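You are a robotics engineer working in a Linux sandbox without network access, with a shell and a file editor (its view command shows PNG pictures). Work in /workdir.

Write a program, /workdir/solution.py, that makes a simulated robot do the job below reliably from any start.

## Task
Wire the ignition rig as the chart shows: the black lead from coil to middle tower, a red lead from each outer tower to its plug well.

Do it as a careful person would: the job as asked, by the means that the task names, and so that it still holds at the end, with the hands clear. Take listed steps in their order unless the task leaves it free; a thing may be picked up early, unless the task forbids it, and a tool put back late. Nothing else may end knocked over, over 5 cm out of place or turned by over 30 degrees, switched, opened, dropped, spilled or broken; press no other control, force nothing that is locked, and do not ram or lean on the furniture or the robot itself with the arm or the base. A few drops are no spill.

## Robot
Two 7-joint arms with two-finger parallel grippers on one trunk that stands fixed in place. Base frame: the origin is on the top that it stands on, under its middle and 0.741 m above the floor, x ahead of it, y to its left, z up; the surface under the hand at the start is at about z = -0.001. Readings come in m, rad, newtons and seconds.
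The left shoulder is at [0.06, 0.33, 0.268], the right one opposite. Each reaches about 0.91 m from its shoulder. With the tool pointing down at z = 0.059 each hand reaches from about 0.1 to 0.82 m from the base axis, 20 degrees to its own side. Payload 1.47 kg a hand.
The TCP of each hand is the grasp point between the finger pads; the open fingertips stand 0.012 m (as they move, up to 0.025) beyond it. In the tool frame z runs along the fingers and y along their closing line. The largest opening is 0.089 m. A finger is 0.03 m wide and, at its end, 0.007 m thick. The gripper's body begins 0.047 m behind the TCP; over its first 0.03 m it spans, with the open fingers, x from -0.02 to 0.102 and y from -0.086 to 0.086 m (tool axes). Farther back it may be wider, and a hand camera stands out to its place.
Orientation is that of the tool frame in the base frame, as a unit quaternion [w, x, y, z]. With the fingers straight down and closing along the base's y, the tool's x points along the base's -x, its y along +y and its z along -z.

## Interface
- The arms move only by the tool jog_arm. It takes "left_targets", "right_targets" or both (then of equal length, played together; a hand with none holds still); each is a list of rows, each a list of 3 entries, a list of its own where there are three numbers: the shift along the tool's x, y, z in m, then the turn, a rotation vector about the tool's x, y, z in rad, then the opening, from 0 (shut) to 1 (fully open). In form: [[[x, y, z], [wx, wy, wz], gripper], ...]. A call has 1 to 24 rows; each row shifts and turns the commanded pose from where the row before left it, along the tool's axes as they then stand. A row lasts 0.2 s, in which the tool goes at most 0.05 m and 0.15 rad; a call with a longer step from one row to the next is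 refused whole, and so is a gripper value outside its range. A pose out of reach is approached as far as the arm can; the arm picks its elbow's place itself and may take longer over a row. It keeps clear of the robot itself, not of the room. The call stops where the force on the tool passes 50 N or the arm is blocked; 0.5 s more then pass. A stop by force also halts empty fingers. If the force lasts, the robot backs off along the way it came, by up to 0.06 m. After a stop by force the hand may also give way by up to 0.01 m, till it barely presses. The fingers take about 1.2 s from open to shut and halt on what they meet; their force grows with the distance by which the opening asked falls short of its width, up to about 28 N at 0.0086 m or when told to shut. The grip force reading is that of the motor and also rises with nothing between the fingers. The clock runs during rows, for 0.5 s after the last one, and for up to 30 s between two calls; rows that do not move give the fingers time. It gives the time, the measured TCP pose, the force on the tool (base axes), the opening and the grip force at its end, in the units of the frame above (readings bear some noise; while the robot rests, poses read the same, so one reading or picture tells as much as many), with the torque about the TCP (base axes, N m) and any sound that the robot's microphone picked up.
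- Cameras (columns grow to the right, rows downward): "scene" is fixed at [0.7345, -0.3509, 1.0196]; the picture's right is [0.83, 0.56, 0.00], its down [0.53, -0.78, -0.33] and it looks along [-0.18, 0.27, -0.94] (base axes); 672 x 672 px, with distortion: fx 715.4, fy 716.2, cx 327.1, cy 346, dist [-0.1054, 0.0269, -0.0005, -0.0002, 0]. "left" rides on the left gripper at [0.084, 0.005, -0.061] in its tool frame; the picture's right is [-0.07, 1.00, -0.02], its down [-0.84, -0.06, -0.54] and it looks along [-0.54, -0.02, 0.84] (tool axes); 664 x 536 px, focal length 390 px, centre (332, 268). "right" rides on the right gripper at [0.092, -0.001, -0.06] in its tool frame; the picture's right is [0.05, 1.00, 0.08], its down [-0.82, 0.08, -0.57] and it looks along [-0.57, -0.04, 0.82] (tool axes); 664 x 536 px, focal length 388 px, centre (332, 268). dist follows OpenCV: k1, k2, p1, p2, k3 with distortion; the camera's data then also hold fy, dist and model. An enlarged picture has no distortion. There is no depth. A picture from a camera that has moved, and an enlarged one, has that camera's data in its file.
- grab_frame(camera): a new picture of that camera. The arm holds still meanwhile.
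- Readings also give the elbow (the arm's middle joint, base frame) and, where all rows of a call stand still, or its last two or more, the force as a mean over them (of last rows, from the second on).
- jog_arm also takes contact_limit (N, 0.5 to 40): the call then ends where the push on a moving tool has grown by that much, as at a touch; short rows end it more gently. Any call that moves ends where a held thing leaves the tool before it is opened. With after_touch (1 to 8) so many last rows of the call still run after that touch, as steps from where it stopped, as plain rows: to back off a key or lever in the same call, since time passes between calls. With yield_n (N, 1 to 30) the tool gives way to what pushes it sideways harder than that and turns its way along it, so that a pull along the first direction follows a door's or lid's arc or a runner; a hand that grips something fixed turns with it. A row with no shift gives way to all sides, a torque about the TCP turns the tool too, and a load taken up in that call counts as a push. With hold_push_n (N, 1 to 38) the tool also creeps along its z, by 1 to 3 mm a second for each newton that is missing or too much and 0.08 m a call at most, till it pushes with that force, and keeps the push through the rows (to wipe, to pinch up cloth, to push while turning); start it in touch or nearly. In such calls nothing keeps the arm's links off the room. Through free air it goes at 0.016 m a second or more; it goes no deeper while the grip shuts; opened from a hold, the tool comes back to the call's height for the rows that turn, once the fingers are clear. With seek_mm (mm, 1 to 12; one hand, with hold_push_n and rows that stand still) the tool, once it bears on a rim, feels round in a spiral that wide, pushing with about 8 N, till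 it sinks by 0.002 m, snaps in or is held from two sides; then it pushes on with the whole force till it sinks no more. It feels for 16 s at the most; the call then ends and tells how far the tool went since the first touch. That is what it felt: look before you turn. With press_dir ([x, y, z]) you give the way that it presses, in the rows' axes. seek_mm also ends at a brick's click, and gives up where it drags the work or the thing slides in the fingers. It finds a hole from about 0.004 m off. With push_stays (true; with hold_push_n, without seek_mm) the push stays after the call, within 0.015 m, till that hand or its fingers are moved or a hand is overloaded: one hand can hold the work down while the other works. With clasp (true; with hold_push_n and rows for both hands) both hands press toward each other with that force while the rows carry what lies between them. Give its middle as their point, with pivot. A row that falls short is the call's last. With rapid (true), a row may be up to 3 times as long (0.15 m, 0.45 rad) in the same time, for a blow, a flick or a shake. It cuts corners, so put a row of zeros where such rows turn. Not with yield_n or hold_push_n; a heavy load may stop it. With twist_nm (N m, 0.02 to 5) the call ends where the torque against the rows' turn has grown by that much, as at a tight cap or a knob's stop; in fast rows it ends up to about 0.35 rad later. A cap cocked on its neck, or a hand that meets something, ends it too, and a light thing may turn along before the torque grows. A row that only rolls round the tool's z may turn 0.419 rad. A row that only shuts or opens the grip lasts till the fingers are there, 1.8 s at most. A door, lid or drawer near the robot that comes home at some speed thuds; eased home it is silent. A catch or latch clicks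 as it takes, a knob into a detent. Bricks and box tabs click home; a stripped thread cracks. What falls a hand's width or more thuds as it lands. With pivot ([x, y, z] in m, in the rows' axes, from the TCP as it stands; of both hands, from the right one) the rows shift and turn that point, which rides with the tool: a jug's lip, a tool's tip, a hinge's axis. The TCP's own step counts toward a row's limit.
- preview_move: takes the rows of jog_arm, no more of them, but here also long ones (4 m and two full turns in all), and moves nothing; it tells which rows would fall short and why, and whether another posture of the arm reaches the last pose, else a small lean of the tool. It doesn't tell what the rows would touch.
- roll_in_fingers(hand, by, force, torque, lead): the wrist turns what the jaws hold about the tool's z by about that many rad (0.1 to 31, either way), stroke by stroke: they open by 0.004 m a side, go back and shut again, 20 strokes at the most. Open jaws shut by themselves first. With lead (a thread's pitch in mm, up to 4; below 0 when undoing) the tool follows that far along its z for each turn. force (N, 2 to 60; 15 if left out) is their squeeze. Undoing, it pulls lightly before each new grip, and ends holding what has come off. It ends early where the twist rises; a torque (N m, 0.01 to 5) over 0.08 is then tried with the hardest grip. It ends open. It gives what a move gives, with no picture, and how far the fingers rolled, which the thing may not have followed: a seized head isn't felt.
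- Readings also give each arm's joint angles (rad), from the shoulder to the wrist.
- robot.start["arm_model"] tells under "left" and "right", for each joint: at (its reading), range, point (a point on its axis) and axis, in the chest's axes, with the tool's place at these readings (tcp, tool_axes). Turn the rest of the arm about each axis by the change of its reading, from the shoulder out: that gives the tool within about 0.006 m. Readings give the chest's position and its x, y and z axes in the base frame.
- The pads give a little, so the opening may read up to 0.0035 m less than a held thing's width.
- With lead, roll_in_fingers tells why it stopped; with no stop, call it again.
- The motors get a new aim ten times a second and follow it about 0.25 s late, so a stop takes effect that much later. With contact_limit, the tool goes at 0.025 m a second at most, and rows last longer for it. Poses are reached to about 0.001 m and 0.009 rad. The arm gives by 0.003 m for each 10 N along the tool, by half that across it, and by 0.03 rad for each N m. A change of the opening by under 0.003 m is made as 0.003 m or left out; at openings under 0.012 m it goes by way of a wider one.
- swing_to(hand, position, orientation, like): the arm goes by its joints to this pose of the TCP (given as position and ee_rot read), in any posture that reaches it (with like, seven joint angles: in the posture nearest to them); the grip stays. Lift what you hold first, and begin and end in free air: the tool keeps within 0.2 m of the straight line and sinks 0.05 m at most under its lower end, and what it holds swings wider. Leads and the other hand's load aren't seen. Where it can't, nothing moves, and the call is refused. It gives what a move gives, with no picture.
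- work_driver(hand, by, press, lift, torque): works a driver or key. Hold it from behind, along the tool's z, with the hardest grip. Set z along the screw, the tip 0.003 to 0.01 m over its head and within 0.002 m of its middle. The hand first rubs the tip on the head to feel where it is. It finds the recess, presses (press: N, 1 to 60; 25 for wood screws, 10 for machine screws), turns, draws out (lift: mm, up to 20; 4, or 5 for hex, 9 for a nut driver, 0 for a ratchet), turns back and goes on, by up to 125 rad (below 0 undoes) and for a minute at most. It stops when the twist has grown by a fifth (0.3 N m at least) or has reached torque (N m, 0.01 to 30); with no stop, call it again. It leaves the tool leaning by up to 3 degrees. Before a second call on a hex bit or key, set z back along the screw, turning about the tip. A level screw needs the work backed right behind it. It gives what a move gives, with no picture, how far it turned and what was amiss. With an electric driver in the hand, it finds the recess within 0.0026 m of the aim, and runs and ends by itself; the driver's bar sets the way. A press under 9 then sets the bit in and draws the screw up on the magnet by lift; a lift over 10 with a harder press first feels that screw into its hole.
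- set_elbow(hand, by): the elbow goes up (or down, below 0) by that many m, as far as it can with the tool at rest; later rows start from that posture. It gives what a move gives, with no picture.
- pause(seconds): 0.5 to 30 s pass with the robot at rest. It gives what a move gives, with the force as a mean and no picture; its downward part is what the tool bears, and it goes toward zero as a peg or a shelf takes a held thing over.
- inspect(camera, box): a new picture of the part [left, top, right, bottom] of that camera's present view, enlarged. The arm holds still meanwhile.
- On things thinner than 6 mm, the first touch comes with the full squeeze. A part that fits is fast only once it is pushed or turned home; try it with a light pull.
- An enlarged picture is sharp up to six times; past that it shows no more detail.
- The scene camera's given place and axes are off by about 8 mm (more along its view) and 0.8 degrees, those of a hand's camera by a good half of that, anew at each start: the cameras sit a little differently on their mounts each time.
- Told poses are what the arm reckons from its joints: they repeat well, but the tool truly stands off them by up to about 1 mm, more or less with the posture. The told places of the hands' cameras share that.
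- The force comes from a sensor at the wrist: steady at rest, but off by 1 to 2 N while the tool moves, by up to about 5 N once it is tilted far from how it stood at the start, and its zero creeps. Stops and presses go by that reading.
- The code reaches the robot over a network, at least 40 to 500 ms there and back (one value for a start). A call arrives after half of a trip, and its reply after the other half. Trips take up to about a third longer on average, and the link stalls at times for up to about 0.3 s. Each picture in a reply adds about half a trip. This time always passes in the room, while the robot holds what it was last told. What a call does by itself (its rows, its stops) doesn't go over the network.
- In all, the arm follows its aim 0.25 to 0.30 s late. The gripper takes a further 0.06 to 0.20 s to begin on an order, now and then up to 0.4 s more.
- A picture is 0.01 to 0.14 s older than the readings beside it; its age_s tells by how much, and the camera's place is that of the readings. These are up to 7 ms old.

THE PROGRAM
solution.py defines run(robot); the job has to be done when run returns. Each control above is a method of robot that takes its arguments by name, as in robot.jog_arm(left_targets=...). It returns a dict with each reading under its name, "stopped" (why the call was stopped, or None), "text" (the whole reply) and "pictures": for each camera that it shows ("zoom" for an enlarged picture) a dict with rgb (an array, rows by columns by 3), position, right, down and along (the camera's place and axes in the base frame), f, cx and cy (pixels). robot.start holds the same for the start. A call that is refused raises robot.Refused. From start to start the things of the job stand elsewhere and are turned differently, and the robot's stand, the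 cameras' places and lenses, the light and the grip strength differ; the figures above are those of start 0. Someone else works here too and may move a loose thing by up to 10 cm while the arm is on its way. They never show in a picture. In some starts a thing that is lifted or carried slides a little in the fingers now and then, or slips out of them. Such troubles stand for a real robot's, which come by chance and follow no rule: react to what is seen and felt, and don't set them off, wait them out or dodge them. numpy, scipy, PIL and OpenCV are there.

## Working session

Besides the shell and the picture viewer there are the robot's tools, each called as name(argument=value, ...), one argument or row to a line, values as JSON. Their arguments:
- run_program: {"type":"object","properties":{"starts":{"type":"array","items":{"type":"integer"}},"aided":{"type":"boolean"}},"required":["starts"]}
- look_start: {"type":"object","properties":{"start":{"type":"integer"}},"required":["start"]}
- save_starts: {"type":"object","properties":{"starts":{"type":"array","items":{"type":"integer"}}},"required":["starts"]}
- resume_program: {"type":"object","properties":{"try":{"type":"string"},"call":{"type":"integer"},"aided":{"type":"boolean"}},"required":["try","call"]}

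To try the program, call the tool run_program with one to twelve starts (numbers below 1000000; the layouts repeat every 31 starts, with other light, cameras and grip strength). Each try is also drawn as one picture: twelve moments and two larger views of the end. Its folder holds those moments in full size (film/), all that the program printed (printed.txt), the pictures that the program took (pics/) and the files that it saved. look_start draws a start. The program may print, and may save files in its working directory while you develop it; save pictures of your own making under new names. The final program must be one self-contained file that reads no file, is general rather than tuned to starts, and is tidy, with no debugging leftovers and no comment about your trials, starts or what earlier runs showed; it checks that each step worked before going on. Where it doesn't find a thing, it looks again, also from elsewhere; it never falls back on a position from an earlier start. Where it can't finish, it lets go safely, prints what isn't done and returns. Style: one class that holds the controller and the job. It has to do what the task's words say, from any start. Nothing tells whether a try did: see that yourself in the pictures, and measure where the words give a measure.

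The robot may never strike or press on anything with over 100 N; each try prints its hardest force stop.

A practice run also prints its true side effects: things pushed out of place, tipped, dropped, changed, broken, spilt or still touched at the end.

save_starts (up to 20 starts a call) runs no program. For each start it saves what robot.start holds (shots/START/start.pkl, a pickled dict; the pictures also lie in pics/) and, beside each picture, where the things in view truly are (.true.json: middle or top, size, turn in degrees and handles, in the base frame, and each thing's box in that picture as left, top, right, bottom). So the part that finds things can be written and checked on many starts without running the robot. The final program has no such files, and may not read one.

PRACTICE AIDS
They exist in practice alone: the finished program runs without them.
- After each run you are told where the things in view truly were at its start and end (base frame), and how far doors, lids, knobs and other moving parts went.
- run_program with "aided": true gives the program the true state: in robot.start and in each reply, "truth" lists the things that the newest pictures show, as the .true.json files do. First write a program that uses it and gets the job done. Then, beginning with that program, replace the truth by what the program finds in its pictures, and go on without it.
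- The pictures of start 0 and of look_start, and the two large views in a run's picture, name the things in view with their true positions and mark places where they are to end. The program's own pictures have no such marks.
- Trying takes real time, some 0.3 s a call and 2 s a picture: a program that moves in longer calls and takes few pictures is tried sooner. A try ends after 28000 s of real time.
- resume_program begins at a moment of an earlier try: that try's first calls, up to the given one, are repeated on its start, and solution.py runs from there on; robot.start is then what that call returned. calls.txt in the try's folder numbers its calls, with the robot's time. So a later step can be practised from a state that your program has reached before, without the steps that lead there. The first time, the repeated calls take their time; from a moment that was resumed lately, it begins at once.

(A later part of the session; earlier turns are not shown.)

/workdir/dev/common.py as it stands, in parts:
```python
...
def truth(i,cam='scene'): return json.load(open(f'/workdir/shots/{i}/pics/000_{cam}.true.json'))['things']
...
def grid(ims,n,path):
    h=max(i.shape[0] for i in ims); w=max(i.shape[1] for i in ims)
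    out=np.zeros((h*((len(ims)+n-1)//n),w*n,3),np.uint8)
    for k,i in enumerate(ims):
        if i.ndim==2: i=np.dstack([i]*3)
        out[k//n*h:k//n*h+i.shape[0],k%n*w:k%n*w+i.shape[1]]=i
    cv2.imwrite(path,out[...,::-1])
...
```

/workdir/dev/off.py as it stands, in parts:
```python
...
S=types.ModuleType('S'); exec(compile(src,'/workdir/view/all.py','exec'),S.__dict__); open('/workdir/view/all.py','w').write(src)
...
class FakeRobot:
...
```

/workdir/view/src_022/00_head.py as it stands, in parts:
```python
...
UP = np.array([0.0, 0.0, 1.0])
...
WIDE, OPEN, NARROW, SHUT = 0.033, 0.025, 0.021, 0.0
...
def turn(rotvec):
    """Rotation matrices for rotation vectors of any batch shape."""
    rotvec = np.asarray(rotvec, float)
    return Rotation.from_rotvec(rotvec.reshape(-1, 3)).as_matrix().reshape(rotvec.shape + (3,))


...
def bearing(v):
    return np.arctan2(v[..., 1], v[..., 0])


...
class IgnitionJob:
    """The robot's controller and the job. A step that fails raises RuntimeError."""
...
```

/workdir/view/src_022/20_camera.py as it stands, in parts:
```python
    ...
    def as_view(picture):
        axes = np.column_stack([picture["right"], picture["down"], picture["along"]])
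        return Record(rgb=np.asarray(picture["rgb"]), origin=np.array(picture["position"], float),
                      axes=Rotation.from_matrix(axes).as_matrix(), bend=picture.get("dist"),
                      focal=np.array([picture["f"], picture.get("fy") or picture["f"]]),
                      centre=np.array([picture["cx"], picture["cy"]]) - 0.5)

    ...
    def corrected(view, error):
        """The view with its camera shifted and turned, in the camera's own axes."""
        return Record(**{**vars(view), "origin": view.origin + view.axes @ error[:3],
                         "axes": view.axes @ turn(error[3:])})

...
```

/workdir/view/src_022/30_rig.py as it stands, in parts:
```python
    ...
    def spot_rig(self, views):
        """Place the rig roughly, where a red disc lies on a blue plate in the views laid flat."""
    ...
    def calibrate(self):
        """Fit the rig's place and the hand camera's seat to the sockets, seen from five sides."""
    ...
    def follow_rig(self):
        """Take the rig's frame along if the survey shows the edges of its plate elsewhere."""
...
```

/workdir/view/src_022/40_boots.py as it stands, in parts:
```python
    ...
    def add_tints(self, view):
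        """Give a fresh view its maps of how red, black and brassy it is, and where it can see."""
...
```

run_program(
  starts=[100,101,102,103,104,105,106,107,108,109,110,111],
)

```text
start 100: the program ran to its end; ended at 1446 s after 910 calls; force stops 0; side effects: none; picture: runs/022_start100/film.png
truly, at the start (base frame, m): coil lead middle [0.542, -0.195, 0.004]; black lead boot middle [0.382, -0.189, 0.008], turned 90.0 degrees; black lead boot middle [0.702, -0.201, 0.008], turned -96.0 degrees; red plug lead middle [0.459, -0.165, 0.004]; red lead boot middle [0.219, -0.155, 0.008], turned -99.0 degrees; red lead boot middle [0.698, -0.174, 0.008], turned -104.0 degrees; red plug lead middle [0.629, -0.144, 0.004]; red lead boot middle [0.39, -0.135, 0.008], turned -112.0 degrees; red lead boot middle [0.869, -0.154, 0.008], turned 105.0 degrees; red plug lead middle [0.461, -0.111, 0.004]; red lead boot middle [0.221, -0.101, 0.008], turned -99.0 degrees; red lead boot middle [0.7, -0.12, 0.008], turned -104.0 degrees; red plug lead middle [0.631, -0.09, 0.004]; red lead boot middle [0.392, -0.081, 0.008], turned -112.0 degrees; red lead boot middle [0.871, -0.1, 0.008], turned 105.0 degrees; ignition rig middle [0.539, -0.291, 0.056], turned -2.0 degrees
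truly, at the end (base frame, m): coil lead middle [0.679, -0.295, 0.21]; black lead boot middle [0.735, -0.298, 0.118], turned -171.0 degrees; black lead boot middle [0.625, -0.294, 0.124], turned -129.0 degrees; red plug lead middle [0.577, -0.269, 0.22]; red lead boot middle [0.53, -0.29, 0.076], turned 124.0 degrees; red lead boot middle [0.65, -0.271, 0.114], turned 92.0 degrees; red plug lead middle [0.583, -0.261, 0.169]; red lead boot middle [0.602, -0.269, 0.114], turned -49.0 degrees; red lead boot middle [0.471, -0.288, 0.076], turned 43.0 degrees; red plug lead middle [0.522, -0.306, 0.213]; red lead boot middle [0.648, -0.319, 0.114], turned 74.0 degrees; red lead boot middle [0.41, -0.286, 0.077], turned 89.0 degrees; red plug lead middle [0.473, -0.298, 0.21]; red lead boot middle [0.35, -0.284, 0.076], turned -84.0 degrees; red lead boot middle [0.6, -0.317, 0.114], turned 138.0 degrees; ignition chart middle [0.558, 0.269, 0.124], turned -4.0 degrees
Wired: coil to middle, D to 2, 1 to A, B to 3, C to 4

start 101: the program ran to its end; ended at 841 s after 420 calls; force stops 0; side effects: none; picture: runs/022_start101/film.png
truly, at the start (base frame, m): coil lead middle [0.504, -0.116, 0.007]; black lead boot middle [0.345, -0.133, 0.011], turned 98.0 degrees; black lead boot middle [0.663, -0.099, 0.011], turned -88.0 degrees; red plug lead middle [0.417, -0.098, 0.007]; red lead boot middle [0.178, -0.123, 0.011], turned -89.0 degrees; red lead boot middle [0.655, -0.073, 0.011], turned -93.0 degrees; red plug lead middle [0.583, -0.053, 0.007]; red lead boot middle [0.344, -0.078, 0.011], turned -107.0 degrees; red lead boot middle [0.822, -0.028, 0.011], turned 112.0 degrees; red plug lead middle [0.411, -0.044, 0.007]; red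 lead boot middle [0.172, -0.069, 0.011], turned -89.0 degrees; red lead boot middle [0.65, -0.019, 0.011], turned -93.0 degrees; red plug lead middle [0.577, 0.0, 0.007]; red lead boot middle [0.339, -0.025, 0.011], turned -107.0 degrees; red lead boot middle [0.816, 0.025, 0.011], turned 112.0 degrees; ignition rig middle [0.514, -0.211, 0.059], turned 6.0 degrees
truly, at the end (base frame, m): coil lead middle [0.652, -0.195, 0.213]; black lead boot middle [0.709, -0.19, 0.121], turned -142.0 degrees; black lead boot middle [0.599, -0.203, 0.127], turned -100.0 degrees; red plug lead middle [0.511, -0.25, 0.206]; red lead boot middle [0.573, -0.181, 0.117], turned -37.0 degrees; red lead boot middle [0.445, -0.219, 0.079], turned -114.0 degrees; red plug lead middle [0.538, -0.238, 0.203]; red lead boot middle [0.62, -0.176, 0.117], turned -63.0 degrees; red lead boot middle [0.505, -0.213, 0.079], turned -130.0 degrees; red plug lead middle [0.461, -0.225, 0.211]; red lead boot middle [0.326, -0.231, 0.08], turned -65.0 degrees; red lead boot middle [0.578, -0.228, 0.117], turned 158.0 degrees; red plug lead middle [0.497, -0.226, 0.215]; red lead boot middle [0.625, -0.224, 0.118], turned 83.0 degrees; red lead boot middle [0.385, -0.225, 0.079], turned 52.0 degrees; ignition chart middle [0.494, 0.346, 0.127], turned 7.0 degrees
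Wired: coil to middle, D to 2, 1 to A, B to 3, C to 4

start 102: the program ran to its end; ended at 792 s after 475 calls; force stops 0; side effects: none; picture: runs/022_start102/film.png
truly, at the start (base frame, m): coil lead middle [0.557, 0.217, 0.006]; black lead boot middle [0.717, 0.213, 0.01], turned -89.0 degrees; black lead boot middle [0.397, 0.22, 0.01], turned 85.0 degrees; red plug lead middle [0.641, 0.188, 0.006]; red lead boot middle [0.881, 0.183, 0.01], turned 82.0 degrees; red lead boot middle [0.401, 0.193, 0.01], turned 77.0 degrees; red plug lead middle [0.471, 0.165, 0.006]; red lead boot middle [0.711, 0.159, 0.01], turned 69.0 degrees; red lead boot middle [0.231, 0.17, 0.01], turned -74.0 degrees; red plug lead middle [0.64, 0.134, 0.006]; red lead boot middle [0.88, 0.129, 0.01], turned 82.0 degrees; red lead boot middle [0.4, 0.139, 0.01], turned 77.0 degrees; red plug lead middle [0.47, 0.111, 0.006]; red lead boot middle [0.71, 0.105, 0.01], turned 69.0 degrees; red lead boot middle [0.23, 0.116, 0.01], turned -74.0 degrees; ignition chart middle [0.541, -0.253, 0.126], turned -180.0 degrees
truly, at the end (base frame, m): coil lead middle [0.424, 0.314, 0.211]; black lead boot middle [0.475, 0.315, 0.126], turned -92.0 degrees; black lead boot middle [0.364, 0.316, 0.12], turned 173.0 degrees; red plug lead middle [0.527, 0.296, 0.223]; red lead boot middle [0.569, 0.312, 0.077], turned 128.0 degrees; red lead boot middle [0.45, 0.291, 0.115], turned -130.0 degrees; red plug lead middle [0.628, 0.326, 0.211]; red lead boot middle [0.749, 0.309, 0.077], turned 69.0 degrees; red lead boot middle [0.499, 0.338, 0.115], turned 28.0 degrees; red plug lead middle [0.579, 0.304, 0.223]; red lead boot middle [0.63, 0.311, 0.077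], turned 140.0 degrees; red lead boot middle [0.497, 0.29, 0.115], turned -125.0 degrees; red plug lead middle [0.578, 0.329, 0.214]; red lead boot middle [0.451, 0.339, 0.116], turned -83.0 degrees; red lead boot middle [0.689, 0.31, 0.077], turned 18.0 degrees; ignition chart middle [0.541, -0.253, 0.126], turned -180.0 degrees
Wired: coil to middle, D to 2, 1 to A, B to 3, C to 4

start 103: the program ran to its end; ended at 708 s after 410 calls; force stops 0; side effects: none; picture: runs/022_start103/film.png
truly, at the start (base frame, m): coil lead middle [0.546, 0.187, 0.007]; black lead boot middle [0.706, 0.185, 0.011], turned -88.0 degrees; black lead boot middle [0.386, 0.188, 0.011], turned 86.0 degrees; red plug lead middle [0.631, 0.159, 0.007]; red lead boot middle [0.871, 0.157, 0.011], turned 83.0 degrees; red lead boot middle [0.391, 0.161, 0.011], turned 78.0 degrees; red plug lead middle [0.461, 0.133, 0.007]; red lead boot middle [0.701, 0.131, 0.011], turned 70.0 degrees; red lead boot middle [0.221, 0.135, 0.011], turned -73.0 degrees; red plug lead middle [0.63, 0.105, 0.007]; red lead boot middle [0.871, 0.103, 0.011], turned 83.0 degrees; red lead boot middle [0.391, 0.107, 0.011], turned 78.0 degrees; red plug lead middle [0.46, 0.079, 0.007]; red lead boot middle [0.7, 0.077, 0.011], turned 70.0 degrees; red lead boot middle [0.22, 0.081, 0.011], turned -73.0 degrees; ignition rig middle [0.547, 0.282, 0.058], turned 180.0 degrees
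truly, at the end (base frame, m): coil lead middle [0.406, 0.282, 0.212]; black lead boot middle [0.352, 0.284, 0.121], turned -66.0 degrees; black lead boot middle [0.462, 0.283, 0.126], turned -42.0 degrees; red plug lead middle [0.515, 0.266, 0.224]; red lead boot middle [0.557, 0.282, 0.078], turned 130.0 degrees; red lead boot middle [0.438, 0.259, 0.116], turned -119.0 degrees; red plug lead middle [0.615, 0.296, 0.212]; red lead boot middle [0.737, 0.281, 0.078], turned 71.0 degrees; red lead boot middle [0.486, 0.307, 0.116], turned 15.0 degrees; red plug lead middle [0.567, 0.274, 0.224]; red lead boot middle [0.617, 0.282, 0.078], turned 139.0 degrees; red lead boot middle [0.486, 0.259, 0.116], turned -130.0 degrees; red plug lead middle [0.565, 0.299, 0.214]; red lead boot middle [0.438, 0.307, 0.116], turned -121.0 degrees; red lead boot middle [0.677, 0.281, 0.078], turned 12.0 degrees; ignition chart middle [0.537, -0.28, 0.127], turned -180.0 degrees
Wired: coil to middle, D to 2, 1 to A, B to 3, C to 4

start 104: the program ran to its end; ended at 849 s after 406 calls; force stops 0; side effects: none; picture: runs/022_start104/film.png
truly, at the start (base frame, m): coil lead middle [0.527, -0.117, 0.006]; black lead boot middle [0.368, -0.135, 0.009], turned 99.0 degrees; black lead boot middle [0.686, -0.099, 0.009], turned -87.0 degrees; red plug lead middle [0.44, -0.1, 0.005]; red lead boot middle [0.201, -0.126, 0.009], turned -90.0 degrees; red lead boot middle [0.678, -0.073, 0.009], turned -95.0 degrees; red plug lead middle [0.606, -0.054, 0.005]; red lead boot middle [0.367, -0.08, 0.009], turned -103.0 degrees; red lead boot middle [0.844, -0.027, 0.009], turned 113.0 degrees; red plug lead middle [0.434, -0.046, 0.005]; red lead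 boot middle [0.195, -0.073, 0.009], turned -90.0 degrees; red lead boot middle [0.672, -0.019, 0.009], turned -95.0 degrees; red plug lead middle [0.599, 0.0, 0.005]; red lead boot middle [0.361, -0.027, 0.009], turned -103.0 degrees; red lead boot middle [0.838, 0.027, 0.009], turned 113.0 degrees; ignition rig middle [0.538, -0.212, 0.057], turned 6.0 degrees
truly, at the end (base frame, m): coil lead middle [0.677, -0.194, 0.211]; black lead boot middle [0.732, -0.19, 0.119], turned -124.0 degrees; black lead boot middle [0.623, -0.203, 0.125], turned -98.0 degrees; red plug lead middle [0.552, -0.22, 0.209]; red lead boot middle [0.528, -0.213, 0.077], turned -81.0 degrees; red lead boot middle [0.644, -0.176, 0.115], turned 96.0 degrees; red plug lead middle [0.52, -0.23, 0.213]; red lead boot middle [0.649, -0.224, 0.115], turned 64.0 degrees; red lead boot middle [0.409, -0.226, 0.077], turned 78.0 degrees; red plug lead middle [0.549, -0.188, 0.216]; red lead boot middle [0.596, -0.182, 0.115], turned -31.0 degrees; red lead boot middle [0.469, -0.219, 0.077], turned 84.0 degrees; red plug lead middle [0.48, -0.229, 0.212]; red lead boot middle [0.35, -0.233, 0.078], turned -55.0 degrees; red lead boot middle [0.601, -0.229, 0.115], turned 116.0 degrees; ignition chart middle [0.483, 0.34, 0.125], turned 6.0 degrees
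Wired: coil to middle, D to 2, 1 to A, B to 3, C to 4

start 105: the simulator could not run this start; take another

start 106: the program ran to its end; ended at 763 s after 385 calls; force stops 0; side effects: none; picture: runs/022_start106/film.png
truly, at the start (base frame, m): coil lead middle [0.558, -0.218, 0.005]; black lead boot middle [0.398, -0.215, 0.009], turned 92.0 degrees; black lead boot middle [0.718, -0.219, 0.009], turned -94.0 degrees; red plug lead middle [0.474, -0.189, 0.005]; red lead boot middle [0.233, -0.186, 0.009], turned -97.0 degrees; red lead boot middle [0.713, -0.192, 0.009], turned -102.0 degrees; red plug lead middle [0.644, -0.164, 0.005]; red lead boot middle [0.404, -0.161, 0.009], turned -110.0 degrees; red lead boot middle [0.884, -0.167, 0.009], turned 106.0 degrees; red plug lead middle [0.474, -0.135, 0.005]; red lead boot middle [0.234, -0.132, 0.009], turned -97.0 degrees; red lead boot middle [0.714, -0.138, 0.009], turned -102.0 degrees; red plug lead middle [0.644, -0.11, 0.005]; red lead boot middle [0.404, -0.107, 0.009], turned -110.0 degrees; red lead boot middle [0.884, -0.113, 0.009], turned 106.0 degrees; ignition rig middle [0.557, -0.313, 0.056], turned -1.0 degrees
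truly, at the end (base frame, m): coil lead middle [0.695, -0.312, 0.21]; black lead boot middle [0.753, -0.315, 0.118], turned -170.0 degrees; black lead boot middle [0.642, -0.315, 0.124], turned -103.0 degrees; red plug lead middle [0.534, -0.327, 0.211]; red lead boot middle [0.666, -0.339, 0.114], turned 104.0 degrees; red lead boot middle [0.428, -0.312, 0.076], turned 25.0 degrees; red plug lead middle [0.491, -0.322, 0.21]; red lead boot middle [0.368, -0.311, 0.076], turned -81.0 degrees; red lead boot middle [0.618, -0.338, 0.114], turned 154.0 degrees; red plug lead middle [0.591, -0.283, 0.197]; red lead boot middle [0.619, -0.29, 0.114], turned -34.0 degrees; red lead boot middle [0.488, -0.313, 0.076], turned 80.0 degrees; red plug lead middle [0.596, -0.29, 0.222]; red lead boot middle [0.547, -0.313, 0.076], turned -103.0 degrees; red lead boot middle [0.667, -0.29, 0.114], turned 83.0 degrees; ignition chart middle [0.551, 0.251, 0.125], turned -1.0 degrees
Wired: coil to middle, D to 2, 1 to A, B to 3, C to 4

start 107: the program ran to its end; ended at 649 s after 390 calls; force stops 0; side effects: none; picture: runs/022_start107/film.png
truly, at the start (base frame, m): coil lead middle [0.559, -0.178, 0.009]; black lead boot middle [0.399, -0.182, 0.013], turned 94.0 degrees; black lead boot middle [0.719, -0.173, 0.013], turned -92.0 degrees; red plug lead middle [0.473, -0.153, 0.009]; red lead boot middle [0.233, -0.16, 0.013], turned -95.0 degrees; red lead boot middle [0.713, -0.146, 0.013], turned -100.0 degrees; red plug lead middle [0.642, -0.121, 0.009]; red lead boot middle [0.402, -0.128, 0.013], turned -108.0 degrees; red lead boot middle [0.882, -0.114, 0.013], turned 109.0 degrees; red plug lead middle [0.471, -0.099, 0.009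]; red lead boot middle [0.231, -0.106, 0.013], turned -95.0 degrees; red lead boot middle [0.711, -0.092, 0.013], turned -100.0 degrees; red plug lead middle [0.64, -0.067, 0.009]; red lead boot middle [0.401, -0.074, 0.013], turned -108.0 degrees; red lead boot middle [0.88, -0.06, 0.013], turned 109.0 degrees; ignition rig middle [0.561, -0.273, 0.06], turned 2.0 degrees
truly, at the end (base frame, m): coil lead middle [0.7, -0.267, 0.215]; black lead boot middle [0.757, -0.267, 0.123], turned -141.0 degrees; black lead boot middle [0.647, -0.271, 0.129], turned -101.0 degrees; red plug lead middle [0.54, -0.285, 0.217]; red lead boot middle [0.671, -0.294, 0.119], turned 84.0 degrees; red lead boot middle [0.432, -0.277, 0.082], turned 0.0 degrees; red plug lead middle [0.567, -0.236, 0.213]; red lead boot middle [0.622, -0.248, 0.119], turned -33.0 degrees; red lead boot middle [0.492, -0.275, 0.081], turned 49.0 degrees; red plug lead middle [0.49, -0.283, 0.214]; red lead boot middle [0.372, -0.279, 0.081], turned -65.0 degrees; red lead boot middle [0.623, -0.295, 0.119], turned 148.0 degrees; red plug lead middle [0.657, -0.245, 0.193]; red lead boot middle [0.67, -0.246, 0.119], turned -64.0 degrees; red lead boot middle [0.552, -0.273, 0.08], turned 15.0 degrees; ignition chart middle [0.539, 0.286, 0.129], turned 2.0 degrees
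Wired: coil to middle, D to 2, 1 to A, B to 3, C to 4

start 108: the program ran to its end; ended at 684 s after 401 calls; force stops 0; side effects: none; picture: runs/022_start108/film.png
truly, at the start (base frame, m): coil lead middle [0.563, -0.13, 0.01]; black lead boot middle [0.404, -0.148, 0.014], turned 99.0 degrees; black lead boot middle [0.722, -0.111, 0.014], turned -87.0 degrees; red plug lead middle [0.475, -0.113, 0.01]; red lead boot middle [0.237, -0.14, 0.014], turned -89.0 degrees; red lead boot middle [0.714, -0.084, 0.014], turned -92.0 degrees; red plug lead middle [0.641, -0.066, 0.01]; red lead boot middle [0.403, -0.094, 0.014], turned -107.0 degrees; red lead boot middle [0.879, -0.038, 0.014], turned 113.0 degrees; red plug lead middle [0.469, -0.059, 0.01]; red lead boot middle [0.231, -0.087, 0.014], turned -89.0 degrees; red lead boot middle [0.707, -0.031, 0.014], turned -92.0 degrees; red plug lead middle [0.635, -0.012, 0.01]; red lead boot middle [0.396, -0.04, 0.014], turned -107.0 degrees; red lead boot middle [0.873, 0.016, 0.014], turned 113.0 degrees; ignition chart middle [0.509, 0.329, 0.13], turned 6.0 degrees
truly, at the end (base frame, m): coil lead middle [0.712, -0.207, 0.216]; black lead boot middle [0.768, -0.201, 0.124], turned -142.0 degrees; black lead boot middle [0.659, -0.215, 0.13], turned -93.0 degrees; red plug lead middle [0.597, -0.247, 0.201]; red lead boot middle [0.679, -0.188, 0.12], turned -53.0 degrees; red lead boot middle [0.564, -0.226, 0.082], turned -157.0 degrees; red plug lead middle [0.516, -0.248, 0.215]; red lead boot middle [0.386, -0.247, 0.082], turned -56.0 degrees; red lead boot middle [0.638, -0.241, 0.12], turned 104.0 degrees; red plug lead middle [0.562, -0.245, 0.217]; red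 lead boot middle [0.685, -0.236, 0.12], turned 72.0 degrees; red lead boot middle [0.445, -0.24, 0.082], turned -92.0 degrees; red plug lead middle [0.618, -0.188, 0.175]; red lead boot middle [0.633, -0.194, 0.12], turned -31.0 degrees; red lead boot middle [0.505, -0.233, 0.082], turned 68.0 degrees; ignition chart middle [0.509, 0.329, 0.13], turned 6.0 degrees
Wired: coil to middle, D to 2, 1 to A, B to 3, C to 4

start 109: the simulator could not run this start; take another

start 110: the program ran to its end; ended at 618 s after 376 calls; force stops 0; side effects: none; picture: runs/022_start110/film.png
truly, at the start (base frame, m): coil lead middle [0.518, 0.149, 0.005]; black lead boot middle [0.678, 0.14, 0.009], turned -91.0 degrees; black lead boot middle [0.358, 0.157, 0.009], turned 84.0 degrees; red plug lead middle [0.601, 0.117, 0.005]; red lead boot middle [0.841, 0.105, 0.009], turned 81.0 degrees; red lead boot middle [0.362, 0.13, 0.009], turned 76.0 degrees; red plug lead middle [0.43, 0.099, 0.005]; red lead boot middle [0.67, 0.087, 0.009], turned 68.0 degrees; red lead boot middle [0.191, 0.112, 0.009], turned -76.0 degrees; red plug lead middle [0.599, 0.063, 0.005]; red lead boot middle [0.838, 0.051, 0.009], turned 81.0 degrees; red lead boot middle [0.359, 0.076, 0.009], turned 76.0 degrees; red plug lead middle [0.428, 0.045, 0.005]; red lead boot middle [0.667, 0.033, 0.009], turned 68.0 degrees; red lead boot middle [0.188, 0.058, 0.009], turned -76.0 degrees; ignition rig middle [0.523, 0.244, 0.057], turned 177.0 degrees
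truly, at the end (base frame, m): coil lead middle [0.387, 0.249, 0.21]; black lead boot middle [0.439, 0.249, 0.125], turned -112.0 degrees; black lead boot middle [0.328, 0.254, 0.119], turned 161.0 degrees; red plug lead middle [0.491, 0.231, 0.222]; red lead boot middle [0.533, 0.244, 0.077], turned 102.0 degrees; red lead boot middle [0.413, 0.226, 0.115], turned -113.0 degrees; red plug lead middle [0.592, 0.255, 0.21]; red lead boot middle [0.713, 0.235, 0.077], turned 76.0 degrees; red lead boot middle [0.464, 0.272, 0.115], turned -3.0 degrees; red plug lead middle [0.544, 0.236, 0.223]; red lead boot middle [0.593, 0.241, 0.077], turned 125.0 degrees; red lead boot middle [0.461, 0.224, 0.116], turned -117.0 degrees; red plug lead middle [0.544, 0.263, 0.212]; red lead boot middle [0.416, 0.274, 0.115], turned -105.0 degrees; red lead boot middle [0.653, 0.237, 0.077], turned -122.0 degrees; ignition chart middle [0.515, -0.315, 0.125], turned 176.0 degrees
Wired: coil to middle, D to 2, 1 to A, B to 3, C to 4

start 111: the program ran to its end; ended at 694 s after 381 calls; force stops 0; side effects: none; picture: runs/022_start111/film.png
truly, at the start (base frame, m): coil lead middle [0.545, -0.122, 0.011]; black lead boot middle [0.386, -0.139, 0.015], turned 98.0 degrees; black lead boot middle [0.704, -0.104, 0.015], turned -87.0 degrees; red plug lead middle [0.458, -0.104, 0.011]; red lead boot middle [0.219, -0.13, 0.015], turned -90.0 degrees; red lead boot middle [0.697, -0.078, 0.015], turned -95.0 degrees; red plug lead middle [0.624, -0.059, 0.011]; red lead boot middle [0.385, -0.084, 0.015], turned -103.0 degrees; red lead boot middle [0.863, -0.033, 0.015], turned 113.0 degrees; red plug lead middle [0.452, -0.05, 0.011]; red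 lead boot middle [0.214, -0.076, 0.015], turned -90.0 degrees; red lead boot middle [0.691, -0.024, 0.015], turned -95.0 degrees; red plug lead middle [0.618, -0.005, 0.011]; red lead boot middle [0.38, -0.031, 0.015], turned -103.0 degrees; red lead boot middle [0.857, 0.021, 0.015], turned 113.0 degrees; ignition rig middle [0.556, -0.217, 0.062], turned 6.0 degrees
truly, at the end (base frame, m): coil lead middle [0.693, -0.2, 0.216]; black lead boot middle [0.75, -0.195, 0.124], turned -153.0 degrees; black lead boot middle [0.64, -0.208, 0.13], turned -97.0 degrees; red plug lead middle [0.609, -0.197, 0.166]; red lead boot middle [0.614, -0.187, 0.12], turned -18.0 degrees; red lead boot middle [0.487, -0.224, 0.082], turned 46.0 degrees; red plug lead middle [0.492, -0.235, 0.217]; red lead boot middle [0.367, -0.237, 0.083], turned -62.0 degrees; red lead boot middle [0.619, -0.234, 0.12], turned 148.0 degrees; red plug lead middle [0.545, -0.231, 0.219]; red lead boot middle [0.427, -0.231, 0.082], turned 37.0 degrees; red lead boot middle [0.667, -0.229, 0.12], turned -83.0 degrees; red plug lead middle [0.614, -0.155, 0.205]; red lead boot middle [0.662, -0.181, 0.12], turned -48.0 degrees; red lead boot middle [0.546, -0.218, 0.082], turned 67.0 degrees; ignition chart middle [0.499, 0.337, 0.131], turned 7.0 degrees
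Wired: coil to middle, D to 2, 1 to A, B to 3, C to 4
```

```bash
cd /workdir/runs && ls 022_start100 022_start100/film; head -5 022_start100/calls.txt; grep -c . 022_start100/calls.txt; ls 022_start100/pics | wc -l
```

```text
022_start100:
calls.txt
film
film.png
pics
printed.txt
solution.py

022_start100/film:
00_0s.png
01_39s.png
02_101s.png
03_152s.png
04_231s.png
05_338s.png
06_529s.png
07_724s.png
08_893s.png
09_1043s.png
10_1284s.png
11_1446s.png
1 2.1 s jog_arm
2 4.0 s swing_to
3 5.3 s jog_arm
4 7.2 s jog_arm
5 9.4 s swing_to
910
340
```

View /workdir/runs/022_start100/film.png

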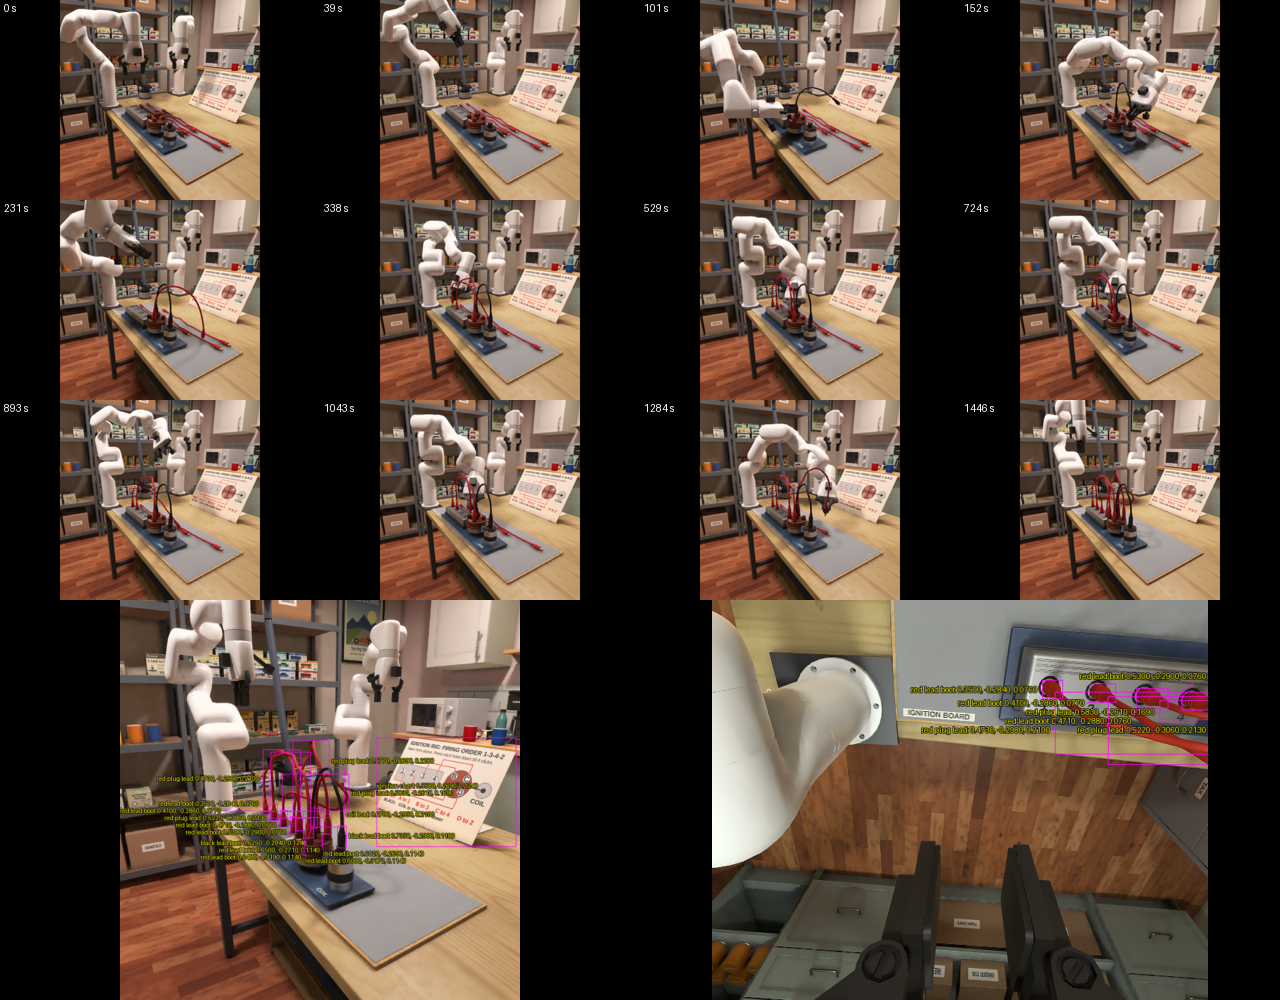

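```bash
cd /workdir/runs/022_start100 && python - <<'E'
import itertools
L=[l.split() for l in open('calls.txt')]
m={'jog_arm':'j','swing_to':'S','grab_frame':'G','inspect':'I','preview_move':'P'}
s=''.join(m.get(l[3],'?') for l in L)
for k in range(0,len(s),100): print(k+1,L[k][1],s[k:k+100])
E
ls pics | grep png | tr '\n' ' '; cat /workdir/dev/tags.py
```

```text
1 2.1 jSjjSjGSjGSjGSjGSjGSjGSjGSjGSjGSjGSjGSjPIjjjjjjjjjjIjjjjjIjjjjjjjjjjSjGSjGSjGSjGSjPIjjjjjIjjjjjjjjjj
101 166.6 SjGSjGSjGSjGSjPIjjjjjjjIjjjjjjjjjjjSjGSjGjSjGSjGSjPIjjjjjIjjjjjjjjjSjGSjGSjGSjGSjPIjjjjjjIjjjjjjjjjj
201 355.1 SjGSjGSjGSjGSjPIjjjjjjjSjGSjGSjGSjGSjGjSjGSjGjSjGSjGjSjGSjGSjGjSjPIjjjjjIjjjjIjjjjjjjjjjjjjjjIjjjjjj
301 522.8 jjjjjjjjjjjIjjjSjGSjGSjGSjGSjGjSjGSjGjSjGSjGjSjGSjGSjGjSjGjSjGSjGjSjGjSjPIjjjjjIjjjjIjjjjIjjjjIjjjjI
401 689.7 jjjjIjjjjIjjjjIjjjjIjjjjIjjjjIjjjjIjjjjjIjjjjjjjjjjjjjjjjjjIjjjjjjjjjjjjjjjjIjjjjjjjjjjjjjjjjjjjjSjG
501 820.4 SjGSjGSjGSjGjSjGSjGjSjGSjGjSjGSjGSjGjSjPIjjjjjIjjjjIjjjjIjjjjIjjjjIjjjjIjjjjIjjjjIjjjjIjjjjIjjjjIjjj
601 970.5 jjIjjjjIjjjjjjjjjjjjjjjjjIjjjjjjjjjjjjjjjjIjjjjjIjjjjIjjjjIjjjjIjjjjIjjjjjIjjjjjjjjjjjjjjjjjjSjGSjGS
701 1099.3 jGSjGSjPIjjjjjjjIjjjjjjjjjjjjSjGSjGSjGSjGSjPIjjjjjjjIjjjjjIjjjjIjjjjIjjjjIjjjjIjjjjjjjjjjjSjGSjGSjGS
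801 1259.3 jGSjPIjjjjjIjjjjIjjjjIjjjjjjjjjSjGSjGSjGSjGSjPIjjjjjjIjjjjjjjjjjSjGSjGSjGSjGSjPIjjjjjIjjjjjjjjjSjGSj
901 1434.5 GSjGSjGjSj
000_left.png 000_right.png 000_scene.png 009_right.png 012_right.png 016_right.png 019_right.png 023_right.png 026_right.png 030_right.png 034_right.png 037_right.png 041_right.png 044_right.png 049_zoom.png 063_zoom.png 070_zoom.png 086_right.png 090_right.png 093_right.png 097_right.png 102_zoom.png 109_zoom.png 124_right.png 128_right.png 131_right.png 134_right.png 139_zoom.png 148_zoom.png 164_right.png 167_right.png 172_right.png 175_right.png 180_zoom.png 187_zoom.png 200_right.png 203_right.png 206_right.png 209_right.png 214_zoom.png 222_zoom.png 236_right.png 239_right.png 242_right.png 245_right.png 250_zoom.png 260_right.png 264_right.png 267_right.png 270_right.png 273_right.png 277_right.png 281_right.png 285_right.png 288_right.png 292_right.png 295_right.png 299_right.png 305_zoom.png 311_zoom.png 316_zoom.png 333_zoom.png 352_zoom.png 358_right.png 361_right.png 365_right.png 368_right.png 371_right.png 375_right.png 378_right.png 382_right.png 386_right.png 390_right.png 393_right.png 396_right.png 400_right.png 404_right.png 408_right.png 412_right.png 418_zoom.png 424_zoom.png 429_zoom.png 434_zoom.png 439_zoom.png 445_zoom.png 450_zoom.png 455_zoom.png 460_zoom.png 465_zoom.png 470_zoom.png 475_zoom.png 481_zoom.png 487_zoom.png 506_zoom.png 524_zoom.png 548_right.png 551_right.png 554_right.png 557_right.png 560_right.png 564_right.png 567_right.png 572_right.png 575_right.png 579_right.png 582_right.png 585_right.png 591_zoom.png 597_zoom.png 602_zoom.png 607_zoom.png 612_zoom.png 617_zoom.png 622_zoom.png 628_zoom.png 633_zoom.png 638_zoom.png 643_zoom.png 648_zoom.png 654_zoom.png 659_zoom.png 678_zoom.png 695_zoom.png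 701_zoom.png 706_zoom.png 711_zoom.png 717_zoom.png 722_zoom.png 728_zoom.png 749_right.png 752_right.png 756_right.png 759_right.png 763_zoom.png 771_zoom.png 786_right.png 790_right.png 793_right.png 796_right.png 800_zoom.png 808_zoom.png 814_zoom.png 819_zoom.png 824_zoom.png 830_zoom.png 835_zoom.png 849_right.png 852_right.png 855_right.png 858_right.png 862_zoom.png 869_zoom.png 874_zoom.png 879_zoom.png 891_right.png 894_right.png 897_right.png 900_right.png 904_zoom.png 912_zoom.png 925_right.png 928_right.png 931_right.png 934_right.png 938_zoom.png 944_zoom.png 957_right.png 960_right.png 963_right.png 966_right.png """tags.py cols scale run:tag[:i,j,..] ..."""
from off import *
n=int(sys.argv[1]); sc=float(sys.argv[2]); ims=[]
for a in sys.argv[3:]:
    r,tag,*sel=a.split(':'); L=[l for l in log_of(r) if 'pic' in l]
    L=[l for l in L if l['tag']==tag] if not tag[0].isdigit() else [l for l in L if str(l['call']) in tag.split(',')]
    if sel: L=[L[int(i)] for i in sel[0].split(',') if int(i)<len(L)]
    for l in L:
        im=cv2.resize(cv2.imread(l['file'])[...,::-1],None,fx=sc,fy=sc,interpolation=cv2.INTER_AREA if sc<1 else cv2.INTER_CUBIC)
        cv2.putText(im,f"{r} {l['call']}",(3,14),0,.45,(0,255,0),1); ims.append(im)
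common.grid(ims,n,'/workdir/view/m.png')
```

```bash
cd /workdir/dev && cat > pics.py <<'E'
"""pics.py cols scale run n,n,n"""
import sys,glob,cv2,common
n=int(sys.argv[1]); sc=float(sys.argv[2]); ims=[]
for k in sys.argv[4].split(','):
    f=glob.glob(f'/workdir/runs/{sys.argv[3]}/pics/{int(k):03d}_*.png')[0]
    im=cv2.resize(cv2.imread(f)[...,::-1],None,fx=sc,fy=sc,interpolation=cv2.INTER_AREA if sc<1 else cv2.INTER_CUBIC)
    cv2.putText(im,k,(3,14),0,.5,(0,255,0),1); ims.append(im)
common.grid(ims,n,'/workdir/view/m.png')
E
python pics.py 4 0.5 022_start100 236,242,250,260,267,305,311,316,333,358,365,418,424,487,591,597
```

```text
(no output)
```

View /workdir/view/m.png

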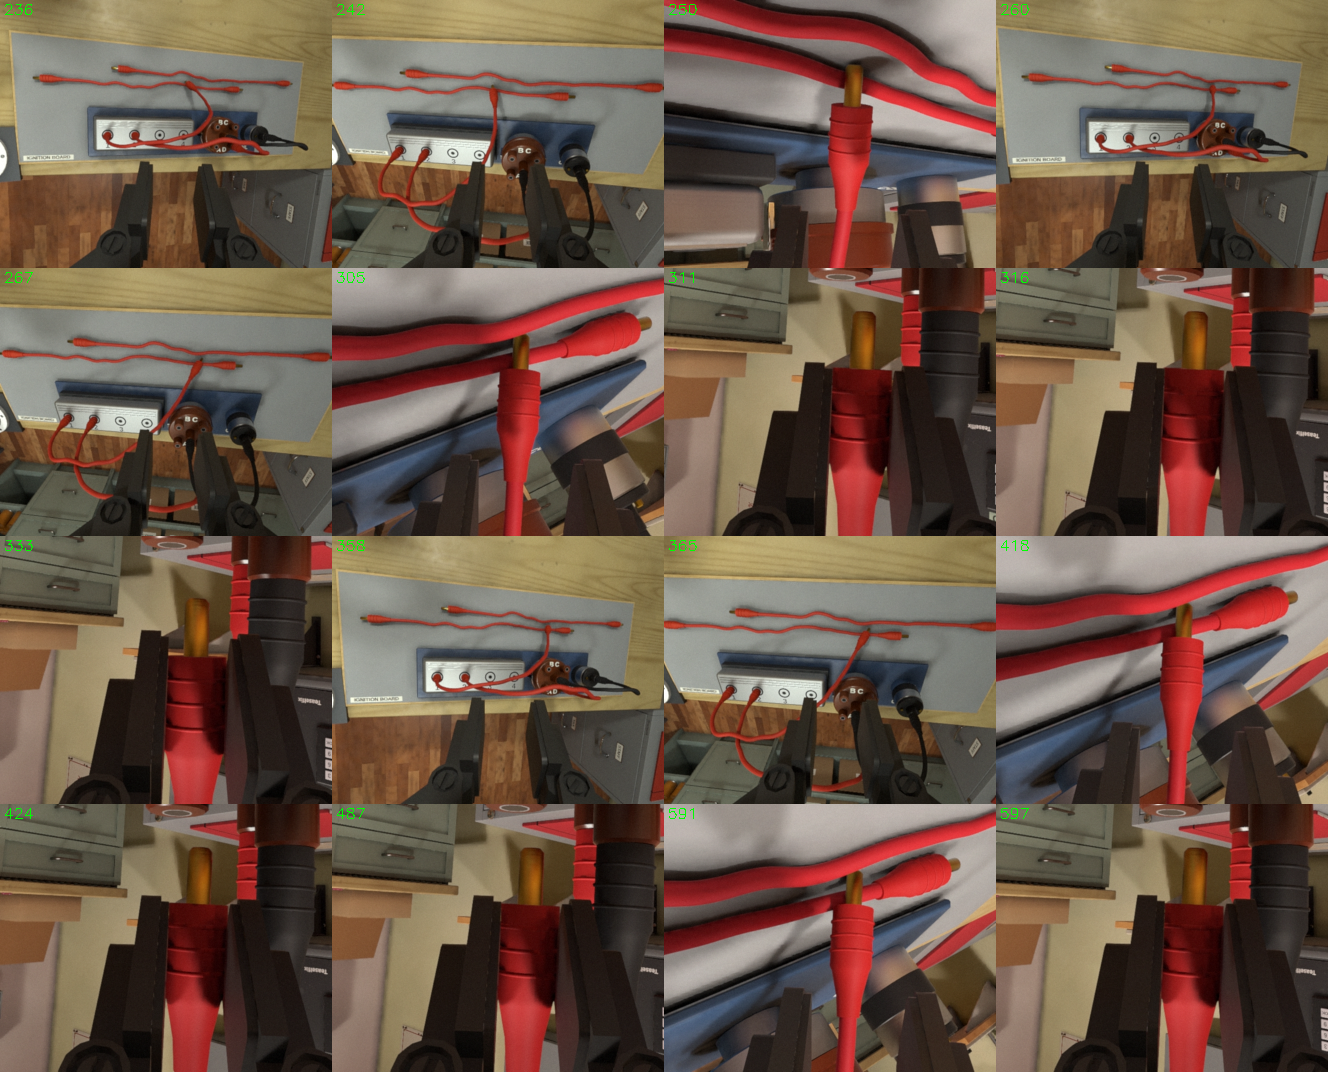

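```bash
cd /workdir && grep "RIG MOVED" runs/*/say.txt | sed 's/runs\///; s/say.txt//; s/ r=.*\] RIG/] RIG/' | cut -c1-110; cat runs/022_start100/pics/236_right.json; echo; cat runs/022_start100/pics/311_zoom.json
```

```text
016_start13/:[152 t=254] RIG MOVED [0.3, 1.8, 0.0]
016_start7/:[80 t=125] RIG MOVED [2.1, -0.2, 0.0]
016_start7/:[230 t=346] RIG MOVED [-1.0, -1.9, 0.0]
016_start7/:[409 t=653] RIG MOVED [1.6, 1.8, 0.0]
016_start7/:[579 t=914] RIG MOVED [-0.1, -1.8, 0.0]
018_start23/:[280 t=504] RIG MOVED [-13.7, 9.7, 0.0]
018_start23/:[632 t=1268] RIG MOVED [-16.9, -111.8, 0.0]
018_start23/:[696 t=1415] RIG MOVED [-207.0, 152.6, 0.0]
021_start26/:[42 t=64] RIG MOVED [0.9, -15.0, 0.0]
021_start26/:[95 t=160] RIG MOVED [-0.3, 6.0, 0.0]
021_start26/:[249 t=398] RIG MOVED [-0.4, 9.7, 0.0]
{"position": [0.3783, -0.2181, 0.5331], "right": [0.9716, -0.0034, 0.2366], "down": [-0.0353, -0.9908, 0.1304], "along": [0.2339, -0.1351, -0.9628], "f": 401.7, "cx": 332.0, "cy": 268.0, "age_s": 0.041}
{"position": [0.5136, -0.2172, 0.1274], "right": [0.7102, 0.7025, -0.046], "down": [0.1295, -0.0662, 0.9894], "along": [0.692, -0.7086, -0.138], "f": 868.2, "cx": 356.9, "cy": 69.2, "age_s": 0.052}
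```

```bash
cd /workdir/dev && cat common.py | head -40; cat > replay.py <<'E'
"""replay calibration and follow_rig on a clean run's pictures"""
from off import *
import json
def views_of(run):
    V=[]
    for f in sorted(glob.glob(f'/workdir/runs/{run}/pics/*.png'),key=lambda f:int(os.path.basename(f).split('_')[0])):
        b=os.path.basename(f)[:-4]; k,cam=b.split('_')
        if int(k): V.append((int(k),cam,f))
    return V
def load(j,f):
    d=json.load(open(f[:-3]+'json')); d['rgb']=cv2.imread(f)[...,::-1].copy()
    v=j.as_view(d); lens,la=j.mount[j.hand]; ax=v.axes@la.T
    j.now[j.hand+'_position']=v.origin-ax@lens; j.now[j.hand+'_ee_rot']=np.roll(Rotation.from_matrix(ax).as_quat(),1); j.now[j.hand+'_grip_width']=OPEN
    return j.corrected(v,j.mount_error.get(j.hand,np.zeros(6)))
def setup(run):
    st=common.load(0); st=dict(st); pics={}
    for cam in('scene','left','right'):
        d=json.load(open(f'/workdir/runs/{run}/pics/000_{cam}.json')); d['rgb']=cv2.imread(f'/workdir/runs/{run}/pics/000_{cam}.png')[...,::-1].copy(); pics[cam]=d
    n=int(run.split('start')[-1]); p=f'/workdir/shots/{n}/start.pkl'
    st=pickle.load(open(p,'rb'))
    j=S.IgnitionJob(FakeRobot(st)); V=views_of(run); j.hand=V[0][1]
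    j.spot_rig([j.as_view(p) for p in st['pictures'].values()])
    first=[i for i,v in enumerate(V) if v[1]=='zoom'][0]
    return j,V,first
if __name__=='__main__':
  for run in sys.argv[1:]:
    j,V,first=setup(run)
    Z=[json.load(open(v[2][:-3]+'json'))['position'][2] for v in V]
    s0=next(i for i in range(7,len(V)) if Z[i]>0.49 and Z[i-1]<.36)
    it=iter(V[s0-5:s0]); j.look=lambda *a: load(j,next(it)[2])
    print(run,j.calibrate(),j.rig_origin,np.degrees(bearing(j.rig_axes[:,0])))
    o0,a0=j.rig_origin.copy(),bearing(j.rig_axes[:,0])
    for i in range(s0,len(V)-3):
        if (i==s0 or V[i-1][1]=='zoom') and all(v[1]!='zoom' for v in V[i:i+4]):
            j.views=[j.add_tints(load(j,v[2])) for v in V[i:i+4]]
            res=[]
            for rep in range(3):
                j.rig_origin,j.rig_axes=o0.copy(),turn(a0*UP)
                j.follow_rig(); res.append(np.r_[(j.rig_origin-o0)[:2]*1e3,np.degrees(bearing(j.rig_axes[:,0])-a0)].round(1))
            print(' ',V[i][0],*res)
E
```

```text
import cv2, numpy as np, pickle, json, glob, os
def starts():
    return sorted(int(os.path.basename(p)) for p in glob.glob('/workdir/shots/*') if os.path.exists(p+'/start.pkl'))
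def load(i): return pickle.load(open(f'/workdir/shots/{i}/start.pkl','rb'))
def truth(i,cam='scene'): return json.load(open(f'/workdir/shots/{i}/pics/000_{cam}.true.json'))['things']
def project(p,P):
    P=np.asarray(P,float); d=P-p['position']
    x=d@np.array(p['right']); y=d@np.array(p['down']); z=d@np.array(p['along'])
    x=x/z;y=y/z
    if p.get('dist') is not None:
        k1,k2,p1,p2,k3=p['dist']; r=x*x+y*y; g=1+k1*r+k2*r*r+k3*r**3
        x,y=x*g+2*p1*x*y+p2*(r+2*x*x), y*g+p1*(r+2*y*y)+2*p2*x*y
    return np.stack([p['cx']+p['f']*x,p['cy']+p.get('fy',p['f'])*y],-1)
def rect(p,o,u,v,nu,nv):
    a,b=np.meshgrid(np.arange(nu),np.arange(nv))
    P=np.array(o)+a[...,None]*np.array(u)+b[...,None]*np.array(v)
    m=project(p,P).astype(np.float32)
    return cv2.remap(p['rgb'],m[...,0],m[...,1],cv2.INTER_CUBIC)
def grid(ims,n,path):
    h=max(i.shape[0] for i in ims); w=max(i.shape[1] for i in ims)
    out=np.zeros((h*((len(ims)+n-1)//n),w*n,3),np.uint8)
    for k,i in enumerate(ims):
        if i.ndim==2: i=np.dstack([i]*3)
        out[k//n*h:k//n*h+i.shape[0],k%n*w:k%n*w+i.shape[1]]=i
    cv2.imwrite(path,out[...,::-1])
def pic(path):
    path=path.replace('.png','')
    p={k:(np.array(v) if isinstance(v,list) else v) for k,v in json.load(open(path+'.json')).items()}
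    p['rgb']=cv2.imread(path+'.png')[...,::-1].copy(); return p
def ray(p,uv):
    d=p['along']+p['right']*(uv[0]-p['cx'])/p['f']+p['down']*(uv[1]-p['cy'])/p.get('fy',p['f']); return d/np.linalg.norm(d)
```

save_starts(
  starts=[100,101,102,103,104,106,107,108,110,111],
)

```text
shots/100: start.pkl, pics/000_scene.true.json, pics/000_right.true.json, pics/000_left.true.json
shots/101: start.pkl, pics/000_scene.true.json, pics/000_right.true.json, pics/000_left.true.json
shots/102: start.pkl, pics/000_scene.true.json, pics/000_right.true.json, pics/000_left.true.json
shots/103: start.pkl, pics/000_scene.true.json, pics/000_right.true.json, pics/000_left.true.json
shots/104: start.pkl, pics/000_scene.true.json, pics/000_right.true.json, pics/000_left.true.json
shots/106: start.pkl, pics/000_scene.true.json, pics/000_right.true.json, pics/000_left.true.json
shots/107: start.pkl, pics/000_scene.true.json, pics/000_right.true.json, pics/000_left.true.json
shots/108: start.pkl, pics/000_scene.true.json, pics/000_right.true.json, pics/000_left.true.json
shots/110: start.pkl, pics/000_scene.true.json, pics/000_right.true.json, pics/000_left.true.json
shots/111: start.pkl, pics/000_scene.true.json, pics/000_right.true.json, pics/000_left.true.json
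```

```bash
cd /workdir/dev && OMP_NUM_THREADS=1 python replay.py 022_start100; python -c "
import common
print([t for t in common.truth(100) if t['name']=='ignition rig'])"
```

```text
022_start100 True [ 0.538 -0.291  0.001] -2.3003252435797275
  34 [0. 0. 0.] [0. 0. 0.] [0. 0. 0.]
  86 [0. 0. 0.] [0. 0. 0.] [0. 0. 0.]
  124 [0. 0. 0.] [0. 0. 0.] [0. 0. 0.]
  164 [0. 0. 0.] [0. 0. 0.] [0. 0. 0.]
  200 [0. 0. 0.] [0. 0. 0.] [0. 0. 0.]
  236 [0. 0. 0.] [0. 0. 0.] [0. 0. 0.]
  260 [0.4 9.2 0.4] [0.3 9.2 0.5] [  0.    0.5 180.1]
  358 [0.6 7.2 1.3] [0.5 7.2 1.3] [0.6 7.3 1.3]
  548 [0. 0. 0.] [0. 0. 0.] [0. 0. 0.]
  749 [ 1.1 -4.   1.7] [ 1.  -4.1  1.7] [ 1.  -3.9  1.6]
  786 [0. 0. 0.] [0. 0. 0.] [0. 0. 0.]
  849 [0. 0. 0.] [0. 0. 0.] [0. 0. 0.]
  891 [0. 0. 0.] [0. 0. 0.] [0. 0. 0.]
  925 [0. 0. 0.] [0. 0. 0.] [0. 0. 0.]
  957 [0. 0. 0.] [0. 0. 0.] [0. 0. 0.]
[{'name': 'ignition rig', 'centre': [0.539, -0.291, 0.056], 'size': [0.48, 0.124, 0.112], 'yaw': -2.0, 'tilt': 0, 'foot_top_z': [0.0, 0.112], 'box': [204, 352, 428, 516]}]
```

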